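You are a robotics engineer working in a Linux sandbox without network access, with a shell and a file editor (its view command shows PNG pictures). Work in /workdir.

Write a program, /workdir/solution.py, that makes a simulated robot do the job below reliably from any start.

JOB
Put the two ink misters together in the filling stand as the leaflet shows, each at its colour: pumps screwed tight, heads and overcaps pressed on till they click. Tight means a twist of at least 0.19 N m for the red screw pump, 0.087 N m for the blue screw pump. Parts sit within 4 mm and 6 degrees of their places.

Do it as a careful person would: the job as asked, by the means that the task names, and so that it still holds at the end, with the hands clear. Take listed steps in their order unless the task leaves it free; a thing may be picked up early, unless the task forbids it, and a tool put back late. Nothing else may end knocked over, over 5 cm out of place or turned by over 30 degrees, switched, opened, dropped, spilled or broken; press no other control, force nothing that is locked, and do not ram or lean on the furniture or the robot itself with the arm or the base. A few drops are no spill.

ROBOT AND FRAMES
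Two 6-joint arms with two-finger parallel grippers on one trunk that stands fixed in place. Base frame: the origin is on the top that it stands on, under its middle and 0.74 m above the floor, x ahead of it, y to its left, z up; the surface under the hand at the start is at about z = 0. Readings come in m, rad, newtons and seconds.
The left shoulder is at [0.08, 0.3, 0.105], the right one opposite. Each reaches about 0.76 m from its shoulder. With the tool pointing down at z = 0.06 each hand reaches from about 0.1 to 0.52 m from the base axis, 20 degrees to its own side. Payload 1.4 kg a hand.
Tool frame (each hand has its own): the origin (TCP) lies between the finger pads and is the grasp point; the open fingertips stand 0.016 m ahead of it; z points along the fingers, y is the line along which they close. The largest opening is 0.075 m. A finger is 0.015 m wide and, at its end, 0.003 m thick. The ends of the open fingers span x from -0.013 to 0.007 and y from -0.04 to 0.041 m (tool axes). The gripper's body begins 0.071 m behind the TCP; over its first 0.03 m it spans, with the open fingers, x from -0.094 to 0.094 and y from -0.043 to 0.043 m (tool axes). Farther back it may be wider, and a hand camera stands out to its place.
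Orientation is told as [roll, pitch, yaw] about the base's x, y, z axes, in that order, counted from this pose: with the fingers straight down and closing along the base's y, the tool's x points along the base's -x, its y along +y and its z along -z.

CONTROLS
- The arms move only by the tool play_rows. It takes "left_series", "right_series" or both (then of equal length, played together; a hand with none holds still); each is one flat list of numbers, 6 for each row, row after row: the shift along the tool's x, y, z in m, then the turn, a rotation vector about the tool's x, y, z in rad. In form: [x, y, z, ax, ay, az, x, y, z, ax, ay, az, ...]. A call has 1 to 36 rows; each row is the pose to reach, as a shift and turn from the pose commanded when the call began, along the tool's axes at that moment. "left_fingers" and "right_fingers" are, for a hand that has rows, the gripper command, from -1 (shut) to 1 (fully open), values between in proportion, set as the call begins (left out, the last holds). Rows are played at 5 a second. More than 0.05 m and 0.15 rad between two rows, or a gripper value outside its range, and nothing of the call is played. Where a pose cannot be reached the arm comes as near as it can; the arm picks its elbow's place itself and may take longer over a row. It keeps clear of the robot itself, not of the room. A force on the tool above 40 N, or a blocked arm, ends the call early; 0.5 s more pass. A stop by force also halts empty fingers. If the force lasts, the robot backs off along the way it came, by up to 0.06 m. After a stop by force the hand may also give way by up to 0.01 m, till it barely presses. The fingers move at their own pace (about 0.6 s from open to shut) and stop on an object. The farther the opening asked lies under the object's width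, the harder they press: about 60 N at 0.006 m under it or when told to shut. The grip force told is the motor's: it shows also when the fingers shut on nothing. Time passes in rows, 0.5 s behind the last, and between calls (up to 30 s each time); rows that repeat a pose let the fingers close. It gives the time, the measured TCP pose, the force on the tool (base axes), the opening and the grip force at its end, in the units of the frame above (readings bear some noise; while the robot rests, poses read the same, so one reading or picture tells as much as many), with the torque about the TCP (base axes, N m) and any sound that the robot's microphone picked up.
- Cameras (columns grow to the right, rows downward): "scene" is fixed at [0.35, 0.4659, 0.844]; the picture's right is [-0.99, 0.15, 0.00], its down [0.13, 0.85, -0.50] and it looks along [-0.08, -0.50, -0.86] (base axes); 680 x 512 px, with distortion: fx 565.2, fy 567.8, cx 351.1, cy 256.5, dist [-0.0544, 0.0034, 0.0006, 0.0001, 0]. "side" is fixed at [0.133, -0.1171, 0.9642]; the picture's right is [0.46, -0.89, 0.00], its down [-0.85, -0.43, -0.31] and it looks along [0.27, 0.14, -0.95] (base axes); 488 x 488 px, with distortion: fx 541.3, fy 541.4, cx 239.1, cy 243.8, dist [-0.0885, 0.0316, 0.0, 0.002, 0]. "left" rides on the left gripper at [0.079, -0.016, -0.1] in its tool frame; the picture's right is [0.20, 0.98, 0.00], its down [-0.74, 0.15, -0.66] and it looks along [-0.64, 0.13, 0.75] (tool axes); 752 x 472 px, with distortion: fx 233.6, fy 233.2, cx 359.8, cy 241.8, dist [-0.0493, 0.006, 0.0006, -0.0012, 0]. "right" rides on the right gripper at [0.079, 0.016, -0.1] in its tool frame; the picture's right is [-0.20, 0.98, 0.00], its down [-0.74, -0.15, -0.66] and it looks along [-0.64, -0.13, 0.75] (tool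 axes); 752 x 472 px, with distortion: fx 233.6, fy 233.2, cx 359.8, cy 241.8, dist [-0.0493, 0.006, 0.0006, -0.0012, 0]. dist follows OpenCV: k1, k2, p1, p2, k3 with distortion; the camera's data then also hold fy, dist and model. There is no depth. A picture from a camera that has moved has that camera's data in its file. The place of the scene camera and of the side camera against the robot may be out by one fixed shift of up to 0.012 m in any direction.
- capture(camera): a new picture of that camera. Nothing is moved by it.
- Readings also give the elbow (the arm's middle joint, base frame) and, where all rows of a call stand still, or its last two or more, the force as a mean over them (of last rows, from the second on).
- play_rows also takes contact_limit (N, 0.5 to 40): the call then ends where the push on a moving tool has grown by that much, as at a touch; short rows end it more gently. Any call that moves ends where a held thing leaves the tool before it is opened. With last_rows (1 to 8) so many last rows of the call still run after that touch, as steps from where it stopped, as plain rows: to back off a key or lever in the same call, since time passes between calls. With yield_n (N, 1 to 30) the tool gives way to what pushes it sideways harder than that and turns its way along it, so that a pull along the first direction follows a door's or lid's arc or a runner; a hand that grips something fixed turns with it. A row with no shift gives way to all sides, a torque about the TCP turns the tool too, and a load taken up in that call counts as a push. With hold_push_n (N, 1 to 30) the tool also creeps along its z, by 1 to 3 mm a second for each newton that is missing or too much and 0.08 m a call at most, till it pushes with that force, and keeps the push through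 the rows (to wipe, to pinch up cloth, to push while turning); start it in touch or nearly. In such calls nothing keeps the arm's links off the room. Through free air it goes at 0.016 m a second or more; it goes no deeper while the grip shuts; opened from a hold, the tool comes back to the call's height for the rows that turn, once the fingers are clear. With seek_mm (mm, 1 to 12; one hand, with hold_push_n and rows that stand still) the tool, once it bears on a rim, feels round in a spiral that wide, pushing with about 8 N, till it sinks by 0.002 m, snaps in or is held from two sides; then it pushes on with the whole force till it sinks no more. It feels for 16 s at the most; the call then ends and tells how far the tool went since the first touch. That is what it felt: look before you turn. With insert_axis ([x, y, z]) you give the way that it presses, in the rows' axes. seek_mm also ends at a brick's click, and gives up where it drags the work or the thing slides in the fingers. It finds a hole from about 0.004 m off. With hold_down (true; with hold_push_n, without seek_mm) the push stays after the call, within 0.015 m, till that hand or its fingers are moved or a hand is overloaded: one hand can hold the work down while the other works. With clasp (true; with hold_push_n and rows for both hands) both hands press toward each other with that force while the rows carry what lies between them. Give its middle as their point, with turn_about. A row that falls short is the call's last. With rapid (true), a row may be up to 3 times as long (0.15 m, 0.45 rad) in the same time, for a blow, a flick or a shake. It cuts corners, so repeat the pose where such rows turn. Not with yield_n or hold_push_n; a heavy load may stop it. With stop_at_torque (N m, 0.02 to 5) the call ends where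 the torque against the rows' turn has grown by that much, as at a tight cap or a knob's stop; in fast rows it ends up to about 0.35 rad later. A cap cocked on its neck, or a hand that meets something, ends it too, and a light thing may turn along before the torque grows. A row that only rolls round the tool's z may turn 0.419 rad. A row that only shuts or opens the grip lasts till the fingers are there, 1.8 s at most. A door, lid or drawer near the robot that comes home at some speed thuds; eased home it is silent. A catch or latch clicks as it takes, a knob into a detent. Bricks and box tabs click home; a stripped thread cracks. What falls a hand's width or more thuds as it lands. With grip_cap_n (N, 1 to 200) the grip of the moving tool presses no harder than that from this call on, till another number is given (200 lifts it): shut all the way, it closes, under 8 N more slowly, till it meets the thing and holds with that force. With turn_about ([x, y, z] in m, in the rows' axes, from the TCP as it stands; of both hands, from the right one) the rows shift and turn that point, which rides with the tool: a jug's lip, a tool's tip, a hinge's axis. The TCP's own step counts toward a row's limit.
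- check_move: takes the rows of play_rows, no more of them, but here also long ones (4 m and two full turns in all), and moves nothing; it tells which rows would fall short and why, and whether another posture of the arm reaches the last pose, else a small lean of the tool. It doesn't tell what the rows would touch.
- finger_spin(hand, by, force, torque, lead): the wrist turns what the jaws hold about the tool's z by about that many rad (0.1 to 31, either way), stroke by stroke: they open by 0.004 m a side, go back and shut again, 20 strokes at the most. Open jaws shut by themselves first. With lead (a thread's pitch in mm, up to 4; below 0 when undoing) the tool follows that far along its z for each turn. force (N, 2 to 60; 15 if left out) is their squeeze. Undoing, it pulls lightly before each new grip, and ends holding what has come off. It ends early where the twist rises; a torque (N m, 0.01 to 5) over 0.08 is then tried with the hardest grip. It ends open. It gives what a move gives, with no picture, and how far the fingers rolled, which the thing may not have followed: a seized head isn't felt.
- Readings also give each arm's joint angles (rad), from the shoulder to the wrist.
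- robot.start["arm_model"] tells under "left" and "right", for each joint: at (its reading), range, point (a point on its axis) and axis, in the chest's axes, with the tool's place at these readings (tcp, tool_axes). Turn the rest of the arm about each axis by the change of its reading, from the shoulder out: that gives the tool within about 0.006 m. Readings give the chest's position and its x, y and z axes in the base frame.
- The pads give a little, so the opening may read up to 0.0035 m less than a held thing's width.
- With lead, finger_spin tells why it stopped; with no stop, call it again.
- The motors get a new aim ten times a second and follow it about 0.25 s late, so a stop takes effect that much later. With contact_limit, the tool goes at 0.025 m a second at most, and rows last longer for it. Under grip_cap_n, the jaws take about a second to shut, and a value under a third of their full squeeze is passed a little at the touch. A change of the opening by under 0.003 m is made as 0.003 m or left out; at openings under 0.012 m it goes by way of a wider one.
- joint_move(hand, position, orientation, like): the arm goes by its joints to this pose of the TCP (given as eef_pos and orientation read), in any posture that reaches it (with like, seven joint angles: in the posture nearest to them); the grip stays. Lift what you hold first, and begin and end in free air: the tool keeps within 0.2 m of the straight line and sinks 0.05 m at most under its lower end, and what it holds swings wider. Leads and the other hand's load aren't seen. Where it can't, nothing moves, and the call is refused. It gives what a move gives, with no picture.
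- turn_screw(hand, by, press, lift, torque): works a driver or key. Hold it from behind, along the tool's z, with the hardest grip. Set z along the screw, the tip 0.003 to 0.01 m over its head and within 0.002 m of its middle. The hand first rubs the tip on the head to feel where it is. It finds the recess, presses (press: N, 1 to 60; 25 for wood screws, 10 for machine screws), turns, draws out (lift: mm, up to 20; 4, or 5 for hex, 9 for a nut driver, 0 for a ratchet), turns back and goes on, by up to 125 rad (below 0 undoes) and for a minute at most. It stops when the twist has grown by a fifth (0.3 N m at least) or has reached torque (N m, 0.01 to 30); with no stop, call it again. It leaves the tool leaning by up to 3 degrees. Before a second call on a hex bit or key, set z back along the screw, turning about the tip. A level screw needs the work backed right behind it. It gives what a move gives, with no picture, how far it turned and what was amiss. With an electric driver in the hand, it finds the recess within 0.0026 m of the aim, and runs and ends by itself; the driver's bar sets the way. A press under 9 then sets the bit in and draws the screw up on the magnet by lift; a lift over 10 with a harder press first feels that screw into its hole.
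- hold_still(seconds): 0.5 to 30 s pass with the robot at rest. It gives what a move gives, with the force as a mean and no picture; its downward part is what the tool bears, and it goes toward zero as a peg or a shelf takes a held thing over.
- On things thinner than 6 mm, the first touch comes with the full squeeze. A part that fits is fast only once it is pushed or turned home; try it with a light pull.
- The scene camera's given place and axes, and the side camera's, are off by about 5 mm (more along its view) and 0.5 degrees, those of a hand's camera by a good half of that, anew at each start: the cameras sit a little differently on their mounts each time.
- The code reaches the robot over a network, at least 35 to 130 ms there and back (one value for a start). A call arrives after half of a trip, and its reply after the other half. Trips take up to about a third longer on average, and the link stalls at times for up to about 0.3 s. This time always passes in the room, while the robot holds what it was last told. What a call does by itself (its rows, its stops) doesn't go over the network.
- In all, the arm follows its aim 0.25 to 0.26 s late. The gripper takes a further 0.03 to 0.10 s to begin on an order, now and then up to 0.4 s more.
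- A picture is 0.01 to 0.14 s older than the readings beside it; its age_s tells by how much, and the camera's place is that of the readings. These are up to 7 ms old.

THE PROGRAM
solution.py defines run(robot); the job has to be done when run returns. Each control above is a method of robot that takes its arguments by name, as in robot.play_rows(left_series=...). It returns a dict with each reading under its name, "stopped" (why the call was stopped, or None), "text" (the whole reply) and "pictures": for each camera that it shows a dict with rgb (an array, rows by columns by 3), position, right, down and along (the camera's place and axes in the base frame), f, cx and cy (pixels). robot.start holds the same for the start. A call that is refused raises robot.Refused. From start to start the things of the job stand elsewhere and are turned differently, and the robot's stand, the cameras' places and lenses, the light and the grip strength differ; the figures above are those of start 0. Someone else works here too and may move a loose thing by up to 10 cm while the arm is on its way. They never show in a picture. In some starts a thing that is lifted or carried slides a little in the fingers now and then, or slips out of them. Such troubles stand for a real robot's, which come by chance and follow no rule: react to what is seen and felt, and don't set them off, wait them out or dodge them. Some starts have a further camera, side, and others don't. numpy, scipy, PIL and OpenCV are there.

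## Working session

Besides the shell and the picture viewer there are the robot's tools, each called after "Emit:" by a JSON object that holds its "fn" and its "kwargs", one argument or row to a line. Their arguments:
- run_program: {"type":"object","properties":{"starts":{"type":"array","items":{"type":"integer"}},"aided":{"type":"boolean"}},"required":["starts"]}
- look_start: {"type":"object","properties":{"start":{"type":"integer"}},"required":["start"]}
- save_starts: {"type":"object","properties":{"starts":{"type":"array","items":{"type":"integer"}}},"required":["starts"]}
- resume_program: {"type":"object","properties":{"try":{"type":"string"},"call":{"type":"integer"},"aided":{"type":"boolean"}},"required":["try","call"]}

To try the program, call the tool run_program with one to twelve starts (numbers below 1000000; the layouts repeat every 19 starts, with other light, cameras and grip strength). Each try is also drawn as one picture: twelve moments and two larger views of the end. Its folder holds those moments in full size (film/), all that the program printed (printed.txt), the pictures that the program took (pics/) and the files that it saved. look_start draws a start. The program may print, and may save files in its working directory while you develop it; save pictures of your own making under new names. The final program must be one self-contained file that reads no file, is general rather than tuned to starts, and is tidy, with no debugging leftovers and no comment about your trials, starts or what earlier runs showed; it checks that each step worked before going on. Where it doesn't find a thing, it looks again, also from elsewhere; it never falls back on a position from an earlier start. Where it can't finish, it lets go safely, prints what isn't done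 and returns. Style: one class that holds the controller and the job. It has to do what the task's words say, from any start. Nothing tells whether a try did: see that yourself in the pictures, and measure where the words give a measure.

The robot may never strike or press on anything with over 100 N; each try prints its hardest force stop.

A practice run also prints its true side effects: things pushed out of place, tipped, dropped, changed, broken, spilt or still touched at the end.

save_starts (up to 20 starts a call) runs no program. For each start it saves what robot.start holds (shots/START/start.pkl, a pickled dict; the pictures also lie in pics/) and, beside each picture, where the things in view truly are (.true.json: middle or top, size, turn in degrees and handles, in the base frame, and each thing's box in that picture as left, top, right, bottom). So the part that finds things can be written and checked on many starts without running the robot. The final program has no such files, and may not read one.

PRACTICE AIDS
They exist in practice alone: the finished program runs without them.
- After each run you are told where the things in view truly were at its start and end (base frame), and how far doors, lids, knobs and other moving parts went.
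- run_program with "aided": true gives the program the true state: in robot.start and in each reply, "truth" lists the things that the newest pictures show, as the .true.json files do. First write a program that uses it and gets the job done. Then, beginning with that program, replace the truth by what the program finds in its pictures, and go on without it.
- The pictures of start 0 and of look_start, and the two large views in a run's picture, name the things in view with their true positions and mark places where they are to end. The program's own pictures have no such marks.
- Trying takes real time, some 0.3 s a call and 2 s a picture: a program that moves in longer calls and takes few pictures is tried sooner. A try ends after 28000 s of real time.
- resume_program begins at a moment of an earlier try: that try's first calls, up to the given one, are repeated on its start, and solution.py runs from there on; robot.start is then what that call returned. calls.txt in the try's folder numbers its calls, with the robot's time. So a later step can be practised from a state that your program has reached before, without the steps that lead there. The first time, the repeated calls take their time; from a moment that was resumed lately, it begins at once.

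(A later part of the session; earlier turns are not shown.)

View /workdir/view/a.png

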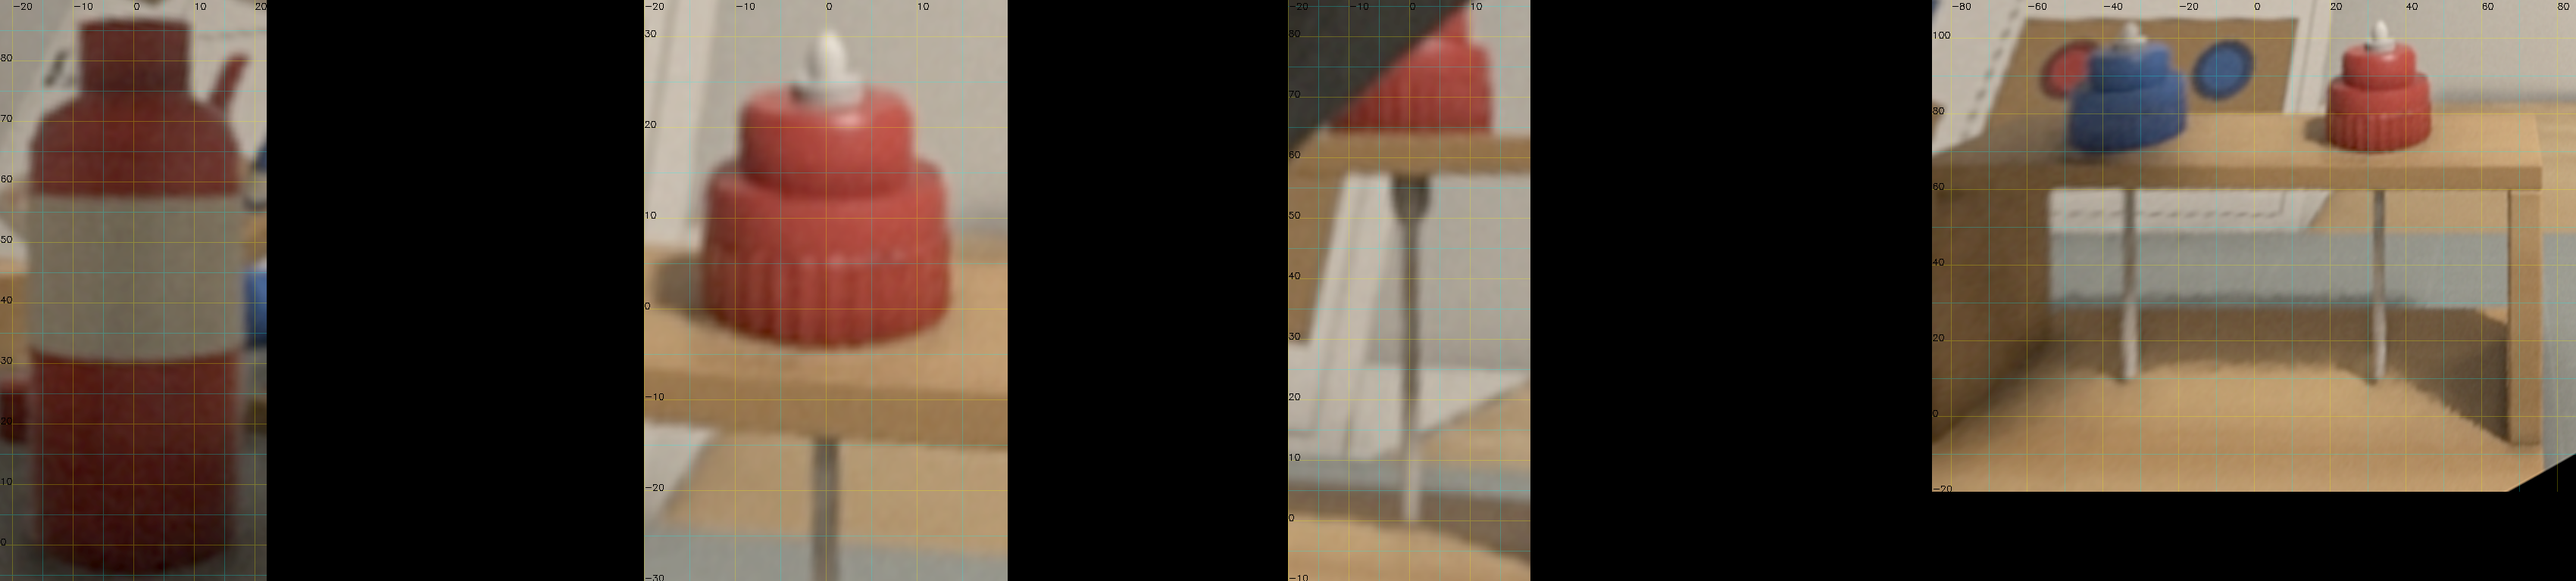

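View /workdir/view/b.png

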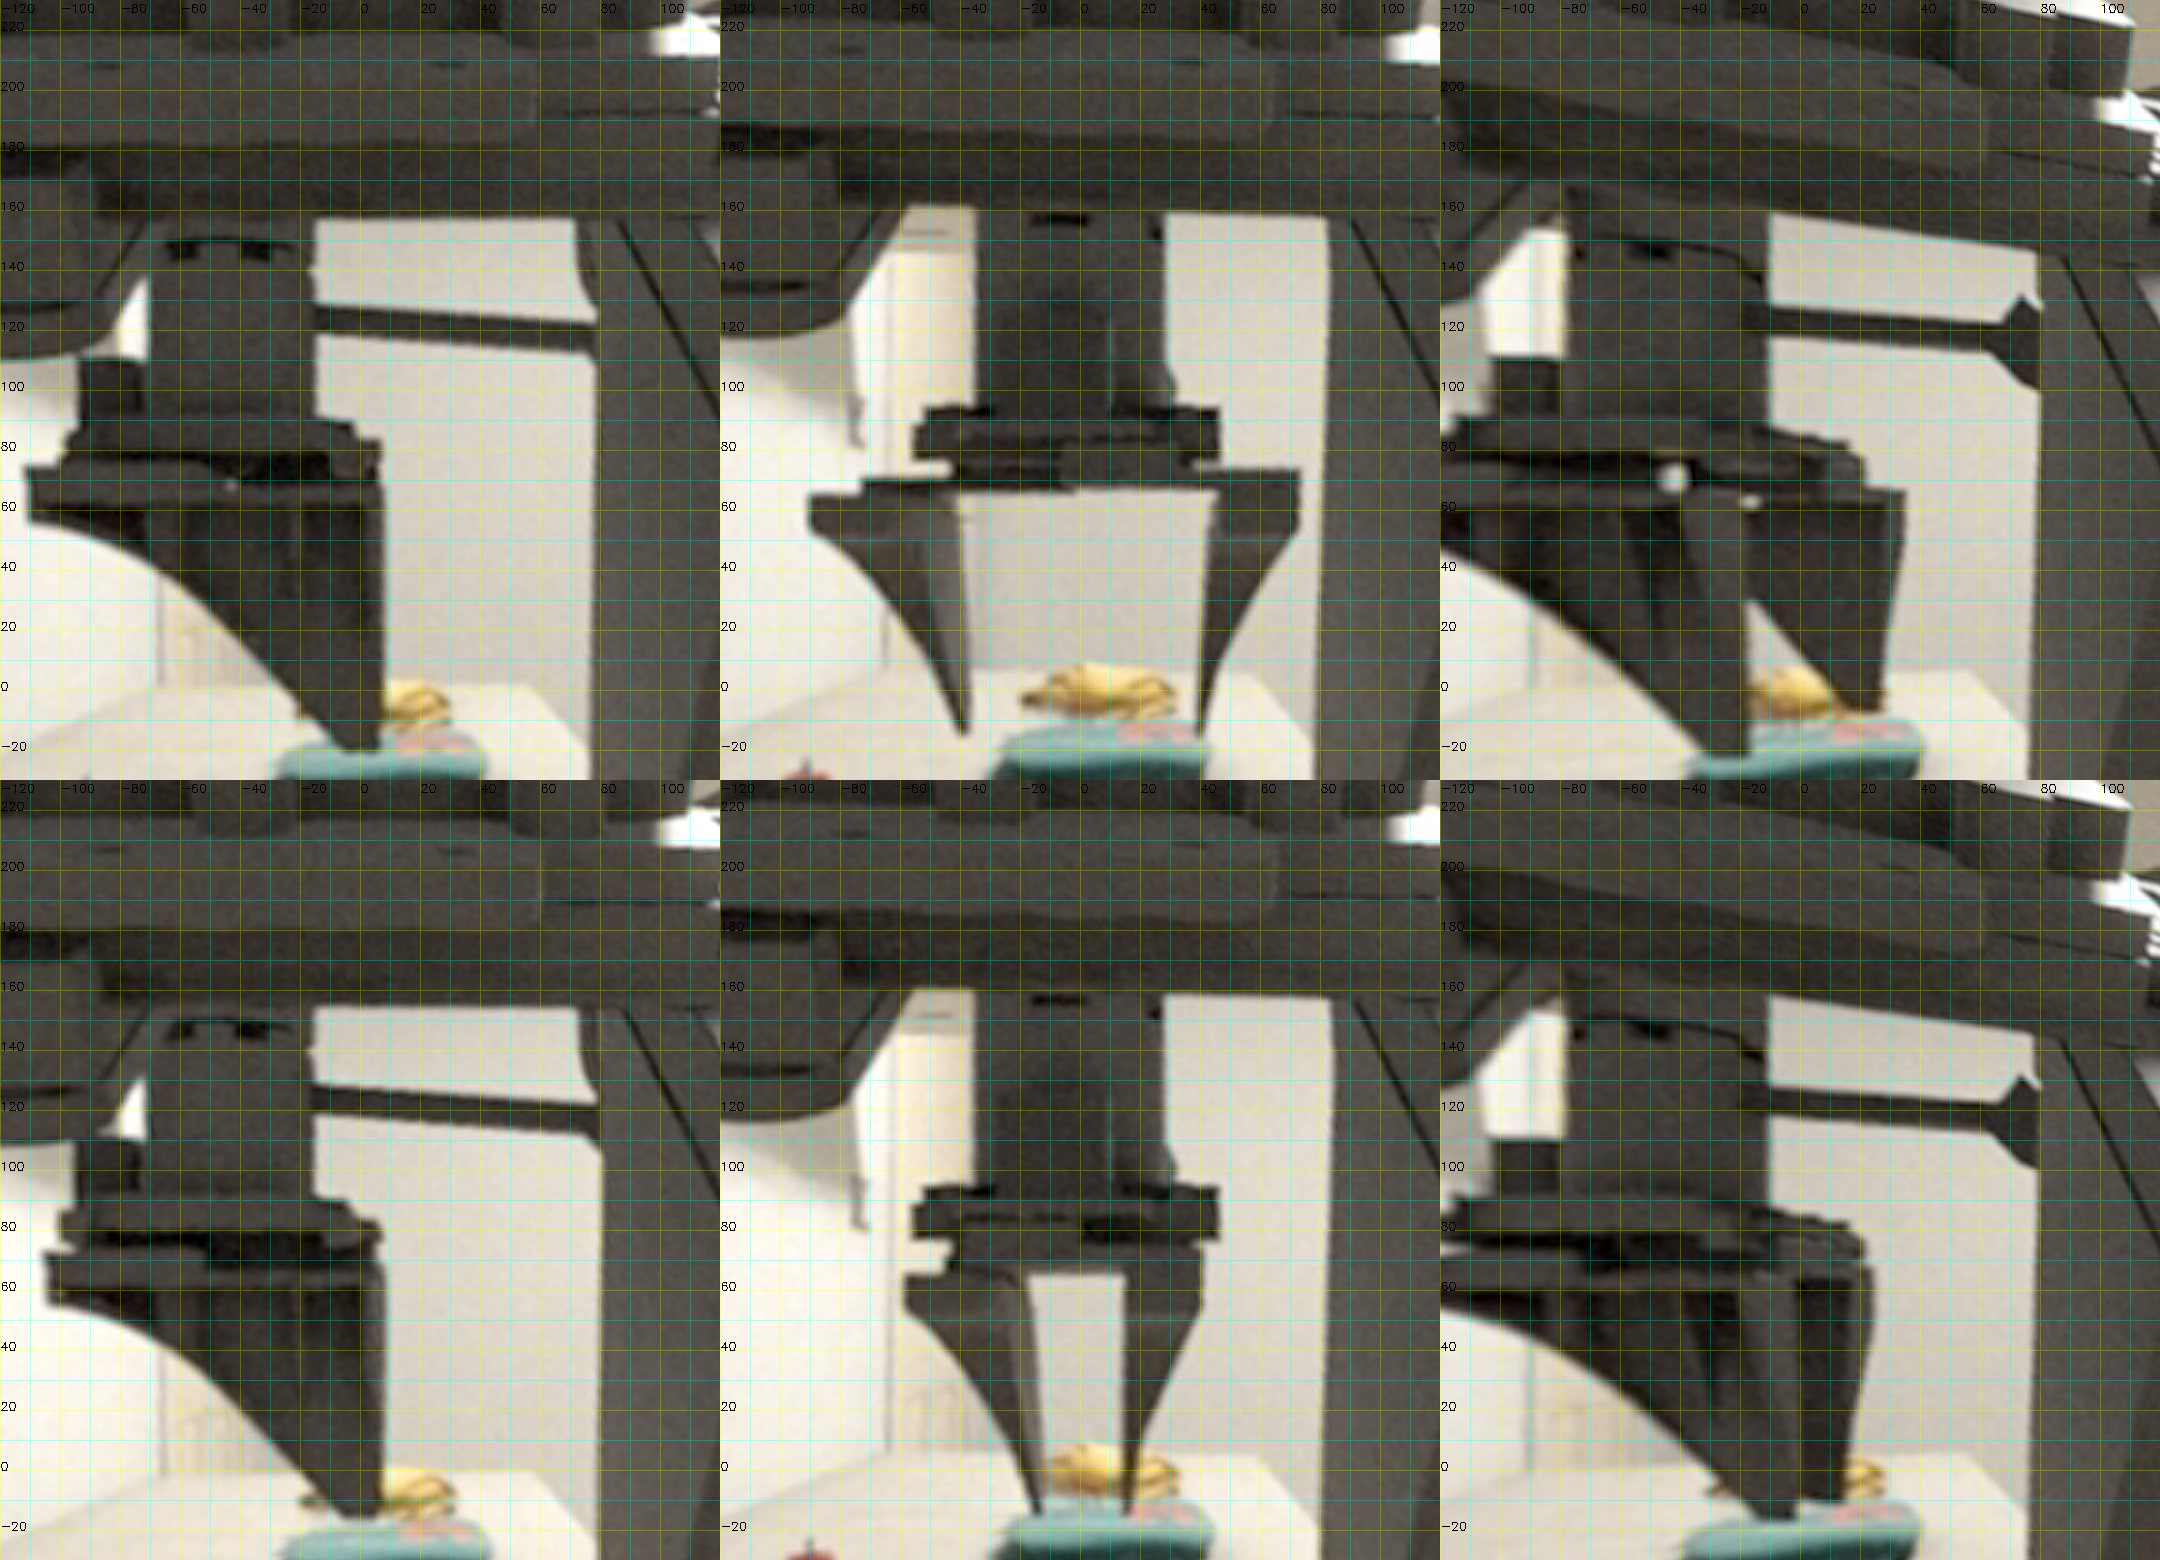

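```bash
cd /workdir && ls && cat src/10_head.py
```

```text
__pycache__
an1.py
an2.py
an3.py
build.sh
cam.py
dev.py
devbase.py
grid.py
kin.py
mister.py
pics
runs
shots
show.py
solution.py
src
start0
view
"""Puts the two ink misters together in the filling stand."""
from types import SimpleNamespace as Record

import cv2
import numpy as np

HANDS = ("left", "right")
JOINTS = [0, 1, 3, 4, 5, 6]
UP = np.array([0.0, 0.0, 1.0])
DOWN = np.diag([-1.0, 1.0, -1.0])
MAT_Z = 0.008
GRID = 0.02

# Joint friction as the lag it causes (rad), and signs that make the joints' shaking cancel at the tool.
FRICTION = np.array([0.006, 0.014, 0.015, 0.011, 0.012, 0.011])
SHAKE = np.array([1, 1, -1, 1, 1, 1]) * FRICTION
LINK_MASSES = (1.24, 0.85, 0.46, 0.35, 0.6)
WRIST = np.array([-0.044, 0.0, -0.165])

# Errors of an arm: base shift and turn, joint zeros, sag, backlash, gear ratio, camera shift and turn.
ERROR_MEAN = np.r_[0, 0, -0.002, 0, -0.012, 0, np.zeros(6), 0, 0.001, 0.0006, 0.0055, 0.004, 0,
                   -0.003, -0.0008, -0.0005, -0.0004, -0.0018, -0.0012, np.zeros(12)]
ERROR_SPREAD = np.r_[0.02, 0.02, 0.003, 0.005, 0.008, 0.3, 0.006, 0.006, 0.006, 0.03, 0.03, 0.03,
                     1e-5, 0.0005, 0.0005, 0.002, 0.002, 1e-5, [0.0006] * 6, [0.004] * 6,
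                     [0.003] * 3, [0.005] * 3]
SURVEY = ((0.28, 0.32, 0.165, -0.3, 0.05, 0), (0.25, 0.3, 0.17, 0.6, 0.1, 0), (0.22, 0.27, 0.17, -0.7, 0.1, -0.3),
          (0.22, 0.17, 0.165, -0.3, 0.05, -0.5), (0.3, 0.16, 0.175, -1.2, 0.25, -0.9), (0.38, 0.22, 0.165, -1.5, 0.2, 0.3),
          (0.36, 0.3, 0.17, -0.8, 0.3, -0.6), (0.26, 0.36, 0.165, -0.6, 0.05, 0))
POSE_NOISE = np.diag([0.0005, 0.0005, 0.0003, 0.0012, 0.001, 0.0015]) ** 2


# ---------------------------------------------------------------- geometry

def unit(v):
    v = np.asarray(v, float)
    return v / np.maximum(np.linalg.norm(v, axis=-1, keepdims=True), 1e-12)


def turn(w):
    """Rotation matrices of rotation vectors."""
    w = np.asarray(w, float)
    angle = np.linalg.norm(w, axis=-1)[..., None, None]
    k = np.cross(np.eye(3), unit(w)[..., None, :])
    return np.eye(3) + np.sin(angle) * k + (1 - np.cos(angle)) * (k @ k)


def turn_of(r):
    """Rotation vectors of rotation matrices."""
    v = np.stack([r[..., 2, 1] - r[..., 1, 2], r[..., 0, 2] - r[..., 2, 0], r[..., 1, 0] - r[..., 0, 1]], -1) / 2
    angle = np.arctan2(np.linalg.norm(v, axis=-1), (np.trace(r, axis1=-2, axis2=-1) - 1) / 2)
    return unit(v) * angle[..., None]


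def inverse(r):
    return np.swapaxes(r, -1, -2)


def apply(r, v):
    return (r @ np.asarray(v, float)[..., None])[..., 0]


def about(axis, angle):
    return turn(np.asarray(angle, float)[..., None] * np.eye(3)[axis])


def nearest_rotation(m):
    u, _, vt = np.linalg.svd(m)
    return u @ vt


def wrap(x, period):
    return (x + period / 2) % period - period / 2


# ---------------------------------------------------------------- arms

def make_arm(start, hand):
    model = start["arm_model"][hand]
    chest, axes = np.array(start["chest position"]), nearest_rotation(np.array(start["chest axes"]).T)
    return Record(at=np.array(model["at"])[JOINTS], limits=np.array(model["range"])[JOINTS],
                  points=np.array(model["point"])[JOINTS] @ axes.T + chest,
                  axes=unit(np.array(model["axis"])[JOINTS] @ axes.T),
                  tcp=axes @ model["tcp"] + chest, tool=axes @ nearest_rotation(np.array(model["tool_axes"]).T),
                  errors=ERROR_MEAN.copy(), spread=np.diag(ERROR_SPREAD ** 2), shots=[])


def chain(arm, q):
    """The tool's place and axes, and a point and the direction of every joint's axis."""
    steps = turn(arm.axes * (q - arm.at)[..., None])
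    r, t = np.eye(3), np.zeros(np.shape(q)[:-1] + (3,))
    points, axes = [], []
    for i in range(6):
        points.append(apply(r, arm.points[i]) + t)
        r = r @ steps[..., i, :, :]
        axes.append(apply(r, arm.axes[i]))
        t = points[-1] - apply(r, arm.points[i])
    return apply(r, arm.tcp) + t, r @ arm.tool, np.stack(points, -2), np.stack(axes, -2)


def jacobian(p, points, axes):
    return inverse(np.concatenate([np.cross(axes, p[..., None, :] - points), axes], -1))


def gravity_torques(arm, q):
    p, r, points, axes = chain(arm, q)
    centres = [(points[..., i, :] + points[..., i + 1, :]) / 2 for i in range(1, 5)]
    centres.append(points[..., 5, :] + 0.04 * r[..., 2])
    torques = np.zeros(np.shape(q))
    for k, (centre, mass) in enumerate(zip(centres, LINK_MASSES)):
        moments = np.cross(centre[..., None, :] - points, -9.81 * mass * UP)
        torques[..., :k + 2] += (moments * axes).sum(-1)[..., :k + 2]
    return torques


def true_chain(arm, q, play=0.0):
    """Like chain, with the arm's calibrated errors; play tells which side of its backlash a joint is on."""
    e = arm.errors
    p, r, points, axes = chain(arm, q + e[6:12] + e[12:18] * gravity_torques(arm, q) + e[18:24] * play
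                               + e[24:30] * (q - arm.at))
    tilt = turn(e[3:6])
    return p @ tilt.T + e[:3], tilt @ r, points @ tilt.T + e[:3], axes @ tilt.T


def solve_joints(arm, p, r, q=None, model=true_chain, rounds=12):
    """Joint angles for tool poses, and how far (rad) they stay inside their limits; below 0 is out of reach."""
    p = np.asarray(p, float)
    shape = np.broadcast_shapes(p.shape[:-1], r.shape[:-2])
    if q is None:
        q = np.broadcast_to(arm.at, shape + (6,)).copy()
        wrist = p + apply(r, WRIST) - arm.points[0]
        rest = arm.points[4] - arm.points[0]
        swing = np.arctan2(wrist[..., 1], wrist[..., 0]) - np.arctan2(rest[1], rest[0])
        spin = inverse(about(2, swing) @ arm.tool) @ r
        q[..., 0] += swing * arm.axes[0, 2]
        q[..., 5] += (np.arctan2(spin[..., 1, 0] - spin[..., 0, 1], spin[..., 0, 0] + spin[..., 1, 1])
                      * (arm.axes[5] @ arm.tool[:, 2]))
    weights = np.array([1, 1, 1, 0.2, 0.2, 0.2])
    for _ in range(rounds):
        p1, r1, points, axes = model(arm, q)
        miss = np.concatenate([p - p1, turn_of(r @ inverse(r1))], -1) * weights
        if np.abs(miss).max() < 1e-5:
            break
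        j = jacobian(p1, points, axes) * weights[:, None]
        step = apply(inverse(j), np.linalg.solve(j @ inverse(j) + 2e-6 * np.eye(6), miss[..., None])[..., 0])
        q = q + step * np.minimum(1, 0.5 / (np.abs(step).max(-1, keepdims=True) + 1e-12))
    room = np.minimum(q - arm.limits[:, 0], arm.limits[:, 1] - q).min(-1)
    return q, np.where(np.linalg.norm(miss, axis=-1) < 3e-4, room, -1.0)


def hand_pose(heading, lean=0.0, lean_heading=None):
    """Tool axes with the camera looking toward heading and the fingers leaning from straight down."""
    heading = np.asarray(heading, float)
    way = heading if lean_heading is None else np.asarray(lean_heading, float)
    axis = np.stack([np.sin(way), -np.cos(way), 0 * way], -1)
    return turn(axis * np.asarray(lean, float)[..., None]) @ about(2, heading) @ DOWN
```

```bash
cd /workdir && cat src/20_view.py
```

```text
# ---------------------------------------------------------------- pictures

def make_view(camera, picture):
    lens = np.array([[picture["f"], 0, picture["cx"]], [0, picture.get("fy", picture["f"]), picture["cy"]], [0, 0, 1.0]])
    axes = nearest_rotation(np.array([picture["right"], picture["down"], picture["along"]]).T)
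    return Record(camera=camera, rgb=np.ascontiguousarray(picture["rgb"]), t=np.array(picture["position"], float),
                  r=axes, lens=lens, dist=np.array(picture.get("dist", np.zeros(5)), float))


def to_pixels(view, c):
    z = np.maximum(c[..., 2], 1e-3)
    x, y = c[..., 0] / z, c[..., 1] / z
    k1, k2, p1, p2, k3 = view.dist
    s = np.minimum(x * x + y * y, 4.5)
    gain = 1 + s * (k1 + s * (k2 + s * k3))
    u = x * gain + 2 * p1 * x * y + p2 * (s + 2 * np.minimum(x * x, 4.5))
    v = y * gain + 2 * p2 * x * y + p1 * (s + 2 * np.minimum(y * y, 4.5))
    return np.stack([view.lens[0, 0] * u + view.lens[0, 2], view.lens[1, 1] * v + view.lens[1, 2]], -1)


def project(view, points):
    return to_pixels(view, (points - view.t) @ view.r)


def rays(view, pixels):
    """Directions of the lines of sight through pixels."""
    pixels = np.asarray(pixels, float).reshape(-1, 1, 2)
    if not len(pixels):
        return np.zeros((0, 3))
    xy = cv2.undistortPointsIter(pixels, view.lens, view.dist, None, None, (3, 30, 1e-6))[:, 0]
    return unit(np.c_[xy, np.ones(len(xy))]) @ view.r.T


def at_height(view, directions, z):
    return view.t + directions * ((z - view.t[2]) / np.minimum(directions[:, 2], -1e-3))[:, None]


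def sample(image, pixels):
    """The image's values at sub-pixel places, zero outside."""
    flat = np.clip(pixels.reshape(-1, 2), -9, 9999).astype(np.float32)
    padded = np.vstack([flat, np.zeros((1000 - len(flat) % 1000, 2), np.float32)]).reshape(-1, 1000, 2)
    values = cv2.remap(image, padded, None, cv2.INTER_LINEAR, borderMode=cv2.BORDER_CONSTANT)
    return values.reshape(-1, *image.shape[2:])[:len(flat)].reshape(pixels.shape[:-1] + image.shape[2:])


def blur(image, sigma):
    return cv2.GaussianBlur(image, (0, 0), sigma)


def grow(mask, pixels):
    return cv2.dilate(mask.astype(np.uint8), np.ones((2 * pixels + 1,) * 2, np.uint8)) > 0


# ---------------------------------------------------------------- the board's grid as a gauge

def grid_lines(view):
    """The strength of thin bright lines on plain grey ground, and where that ground is."""
    rgb = view.rgb.astype(np.float32)
    tone = np.log(blur(rgb, 1.5) + 4)
    grey = np.log(rgb @ np.float32([0.3, 0.5, 0.2]) + 4)
    smooth = blur(grey, 1.5)
    plain = ((np.abs(tone[..., 0] - tone[..., 1] + 0.03) < 0.16) & (np.abs(tone[..., 2] - tone[..., 1] + 0.04) < 0.2)
             & (tone[..., 1] > 3.3) & (np.hypot(cv2.Sobel(smooth, -1, 1, 0), cv2.Sobel(smooth, -1, 0, 1)) < 0.24))
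    plain = (~grow(~plain, 4)).astype(np.float32)
    plain[:3], plain[-3:], plain[:, :3], plain[:, -3:] = 0, 0, 0, 0
    return (blur(grey, 0.8) - blur(grey, 2.5)) * plain, plain


def search_grid(view, lines, plain, span, yaw_span):
    """Turns and lifts the view till the lines it sees are evenly spaced, then shifts it onto the nearest ones."""
    noise = np.sqrt(blur(lines ** 2, 15) / np.maximum(blur(plain, 15), 0.05))
    directions = rays(view, np.argwhere((lines > 1.6 * noise) & (plain > 0))[:, ::-1])
    directions = directions[np.linalg.norm(at_height(view, directions, MAT_Z) - view.t, axis=1) < 0.4]
    if len(directions) < 200:
        return 0.0
    directions = directions[::len(directions) // 2000 + 1].astype(np.float32)

    def waves(tries):
        d = (about(2, tries[:, 2]) @ turn(tries[:, :3] * [1, 1, 0])).astype(np.float32) @ directions.T
        scale = ((MAT_Z - view.t[2]) * (1 + tries[:, 3]) * 2 * np.pi / GRID).astype(np.float32)
        phase = d[:, :2] / np.minimum(d[:, 2:], -1e-3) * scale[:, None, None]
        return np.cos(phase).mean(2) + 1j * np.sin(phase).mean(2)

    def best_of(tries):
        found = np.concatenate([waves(tries[i:i + 200]) for i in range(0, len(tries), 200)])
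        k = np.sqrt(np.abs(found)).sum(1).argmax()
        return tries[k], found[k]

    tilts, yaws = (np.arange(-np.ceil(s / 0.025), np.ceil(s / 0.025) + 1) * 0.025 for s in (span, yaw_span))
    best, wave = best_of(np.array(np.meshgrid(tilts, tilts, yaws, [-0.04, 0, 0.04])).reshape(4, -1).T)
    for step in (0.012, 0.012, 0.006, 0.006, 0.003):
        best, wave = best_of(best + np.array(np.meshgrid(*[[-step, 0, step]] * 4)).reshape(4, -1).T)
    view.r = about(2, best[2]) @ turn(best[:3] * [1, 1, 0]) @ view.r
    view.t = view.t + np.r_[wrap(-np.angle(wave) * GRID / 2 / np.pi - view.t[:2], GRID), (view.t[2] - MAT_Z) * best[3]]
    return np.abs(wave).min() * np.sqrt(len(directions))


def fit_grid(view, lines, plain, spread):
    """Refines the view's pose on the grid's lines. Returns the information matrix, or None if too few are seen."""
    nodes = np.array(np.meshgrid(np.arange(-19, 20), np.arange(-19, 20), [0])).reshape(3, -1).T
    nodes = (nodes + np.round(view.t / GRID) * [1, 1, 0]) * GRID + MAT_Z * UP
    ways = np.repeat(np.eye(3)[:2], len(nodes), 0)
    middles = np.vstack([nodes, nodes]) + ways * GRID / 2
    seen = ((sample(plain, project(view, middles)) > 0.5) & ((middles - view.t) @ view.r[:, 2] > 0.03)
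            & (np.linalg.norm(middles - view.t, axis=1) < 0.45))
    middles, ways = middles[seen], ways[seen]
    if len(middles) < 12:
        return None
    t0, r0, stiffness = view.t, view.r, np.linalg.inv(spread)
    for reach in (5, 3, 2):
        along = project(view, middles[:, None] + ways[:, None] * np.linspace(-0.009, 0.009, 19)[:, None])
        length = np.linalg.norm(along[:, -1] - along[:, 0], axis=1)
        normals = unit(along[:, -1] - along[:, 0])[:, ::-1] * [-1, 1]
        offsets = np.arange(-reach - 0.5, reach + 0.51, 0.5)
        probes = along[:, :, None] + normals[:, None, None] * offsets[:, None]
        profile = sample(lines, probes).mean(1)
        k = profile[:, 1:-1].argmax(1) + 1
        before, peak, after = (profile[np.arange(len(k)), k + i] for i in (-1, 0, 1))
        found = offsets[k] + np.clip((before - after) / np.minimum(before - 2 * peak + after, -1e-9), -2, 2) / 4
        target = (along[:, 9] * normals).sum(1) + found
        good = (peak > 0.003) & (peak >= before) & (peak >= after) & (length > 7)
        good &= sample(plain, probes).mean((1, 2)) > 0.7
        trust = good * np.clip(peak / 0.012, 0, 1) ** 2 * np.clip(length / 20, 0, 1) / 0.35 ** 2
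        for _ in range(4):
            c = (middles - view.t) @ view.r
            pixels = to_pixels(view, c)
            miss = target - (pixels * normals).sum(1)
            slope = np.stack([((to_pixels(view, c + 1e-5 * e) - pixels) * normals).sum(1) / 1e-5
                              for e in np.eye(3)], 1) @ view.r.T
            j = np.c_[-slope, np.cross(slope, middles - view.t)]
            weights = trust / (1 + (4 * miss / reach) ** 2) ** 2
            information = j.T @ (j * weights[:, None])
            drift = np.r_[view.t - t0, turn_of(view.r @ r0.T)]
            step = np.linalg.solve(information + stiffness, j.T @ (weights * miss) - stiffness @ drift)
            view.t, view.r = view.t + step[:3], turn(step[3:]) @ view.r
    view.hits = int((good & (np.abs(miss) < 0.6)).sum()), int(good.sum())
    if view.hits[0] < 12 or view.hits[0] < 0.62 * view.hits[1]:
        view.t, view.r = t0, r0
        return None
    return information


def camera_pose(arm, shot):
    """Where a hand's camera truly is for the joint readings of a shot, and how that depends on the arm's errors."""
    e = arm.errors
    p, r, points, axes = true_chain(arm, shot.q, shot.play)
    t = p + apply(r, shot.mount_t + e[30:33])
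    joints = jacobian(t, points, axes)
    j = np.zeros(np.shape(t)[:-1] + (6, 36))
    j[..., :6] = np.eye(6)
    j[..., :3, 3:6] = -np.cross(np.eye(3), (t - e[:3])[..., None, :])
    for k, factor in enumerate((np.ones(6), gravity_torques(arm, shot.q), shot.play, shot.q - arm.at)):
        j[..., 6 * k + 6:6 * k + 12] = joints * factor[..., None, :]
    j[..., :3, 30:33] = j[..., 3:, 33:] = r
    return t, r @ turn(e[33:]) @ shot.mount_r, j


def calibrate(arm, rounds=3):
    """Fits the arm's errors to all its shots. The frame of the job is that of the board's grid."""
    shots = Record(**{key: np.array([vars(shot)[key] for shot in arm.shots]) for key in vars(arm.shots[0])})
    weights = np.linalg.inv(np.linalg.inv(shots.information + np.eye(6)) + POSE_NOISE)
    for _ in range(rounds):
        t, r, j = camera_pose(arm, shots)
        miss = np.c_[shots.t - t, turn_of(shots.r @ inverse(r))]
        trust = weights / (1 + (miss * apply(weights, miss)).sum(1) / 40)[:, None, None]
        arm.spread = np.linalg.inv((inverse(j) @ trust @ j).sum(0) + np.diag(ERROR_SPREAD ** -2))
        arm.errors = arm.errors + arm.spread @ (apply(inverse(j) @ trust, miss).sum(0)
                                                - (arm.errors - ERROR_MEAN) / ERROR_SPREAD ** 2)
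```

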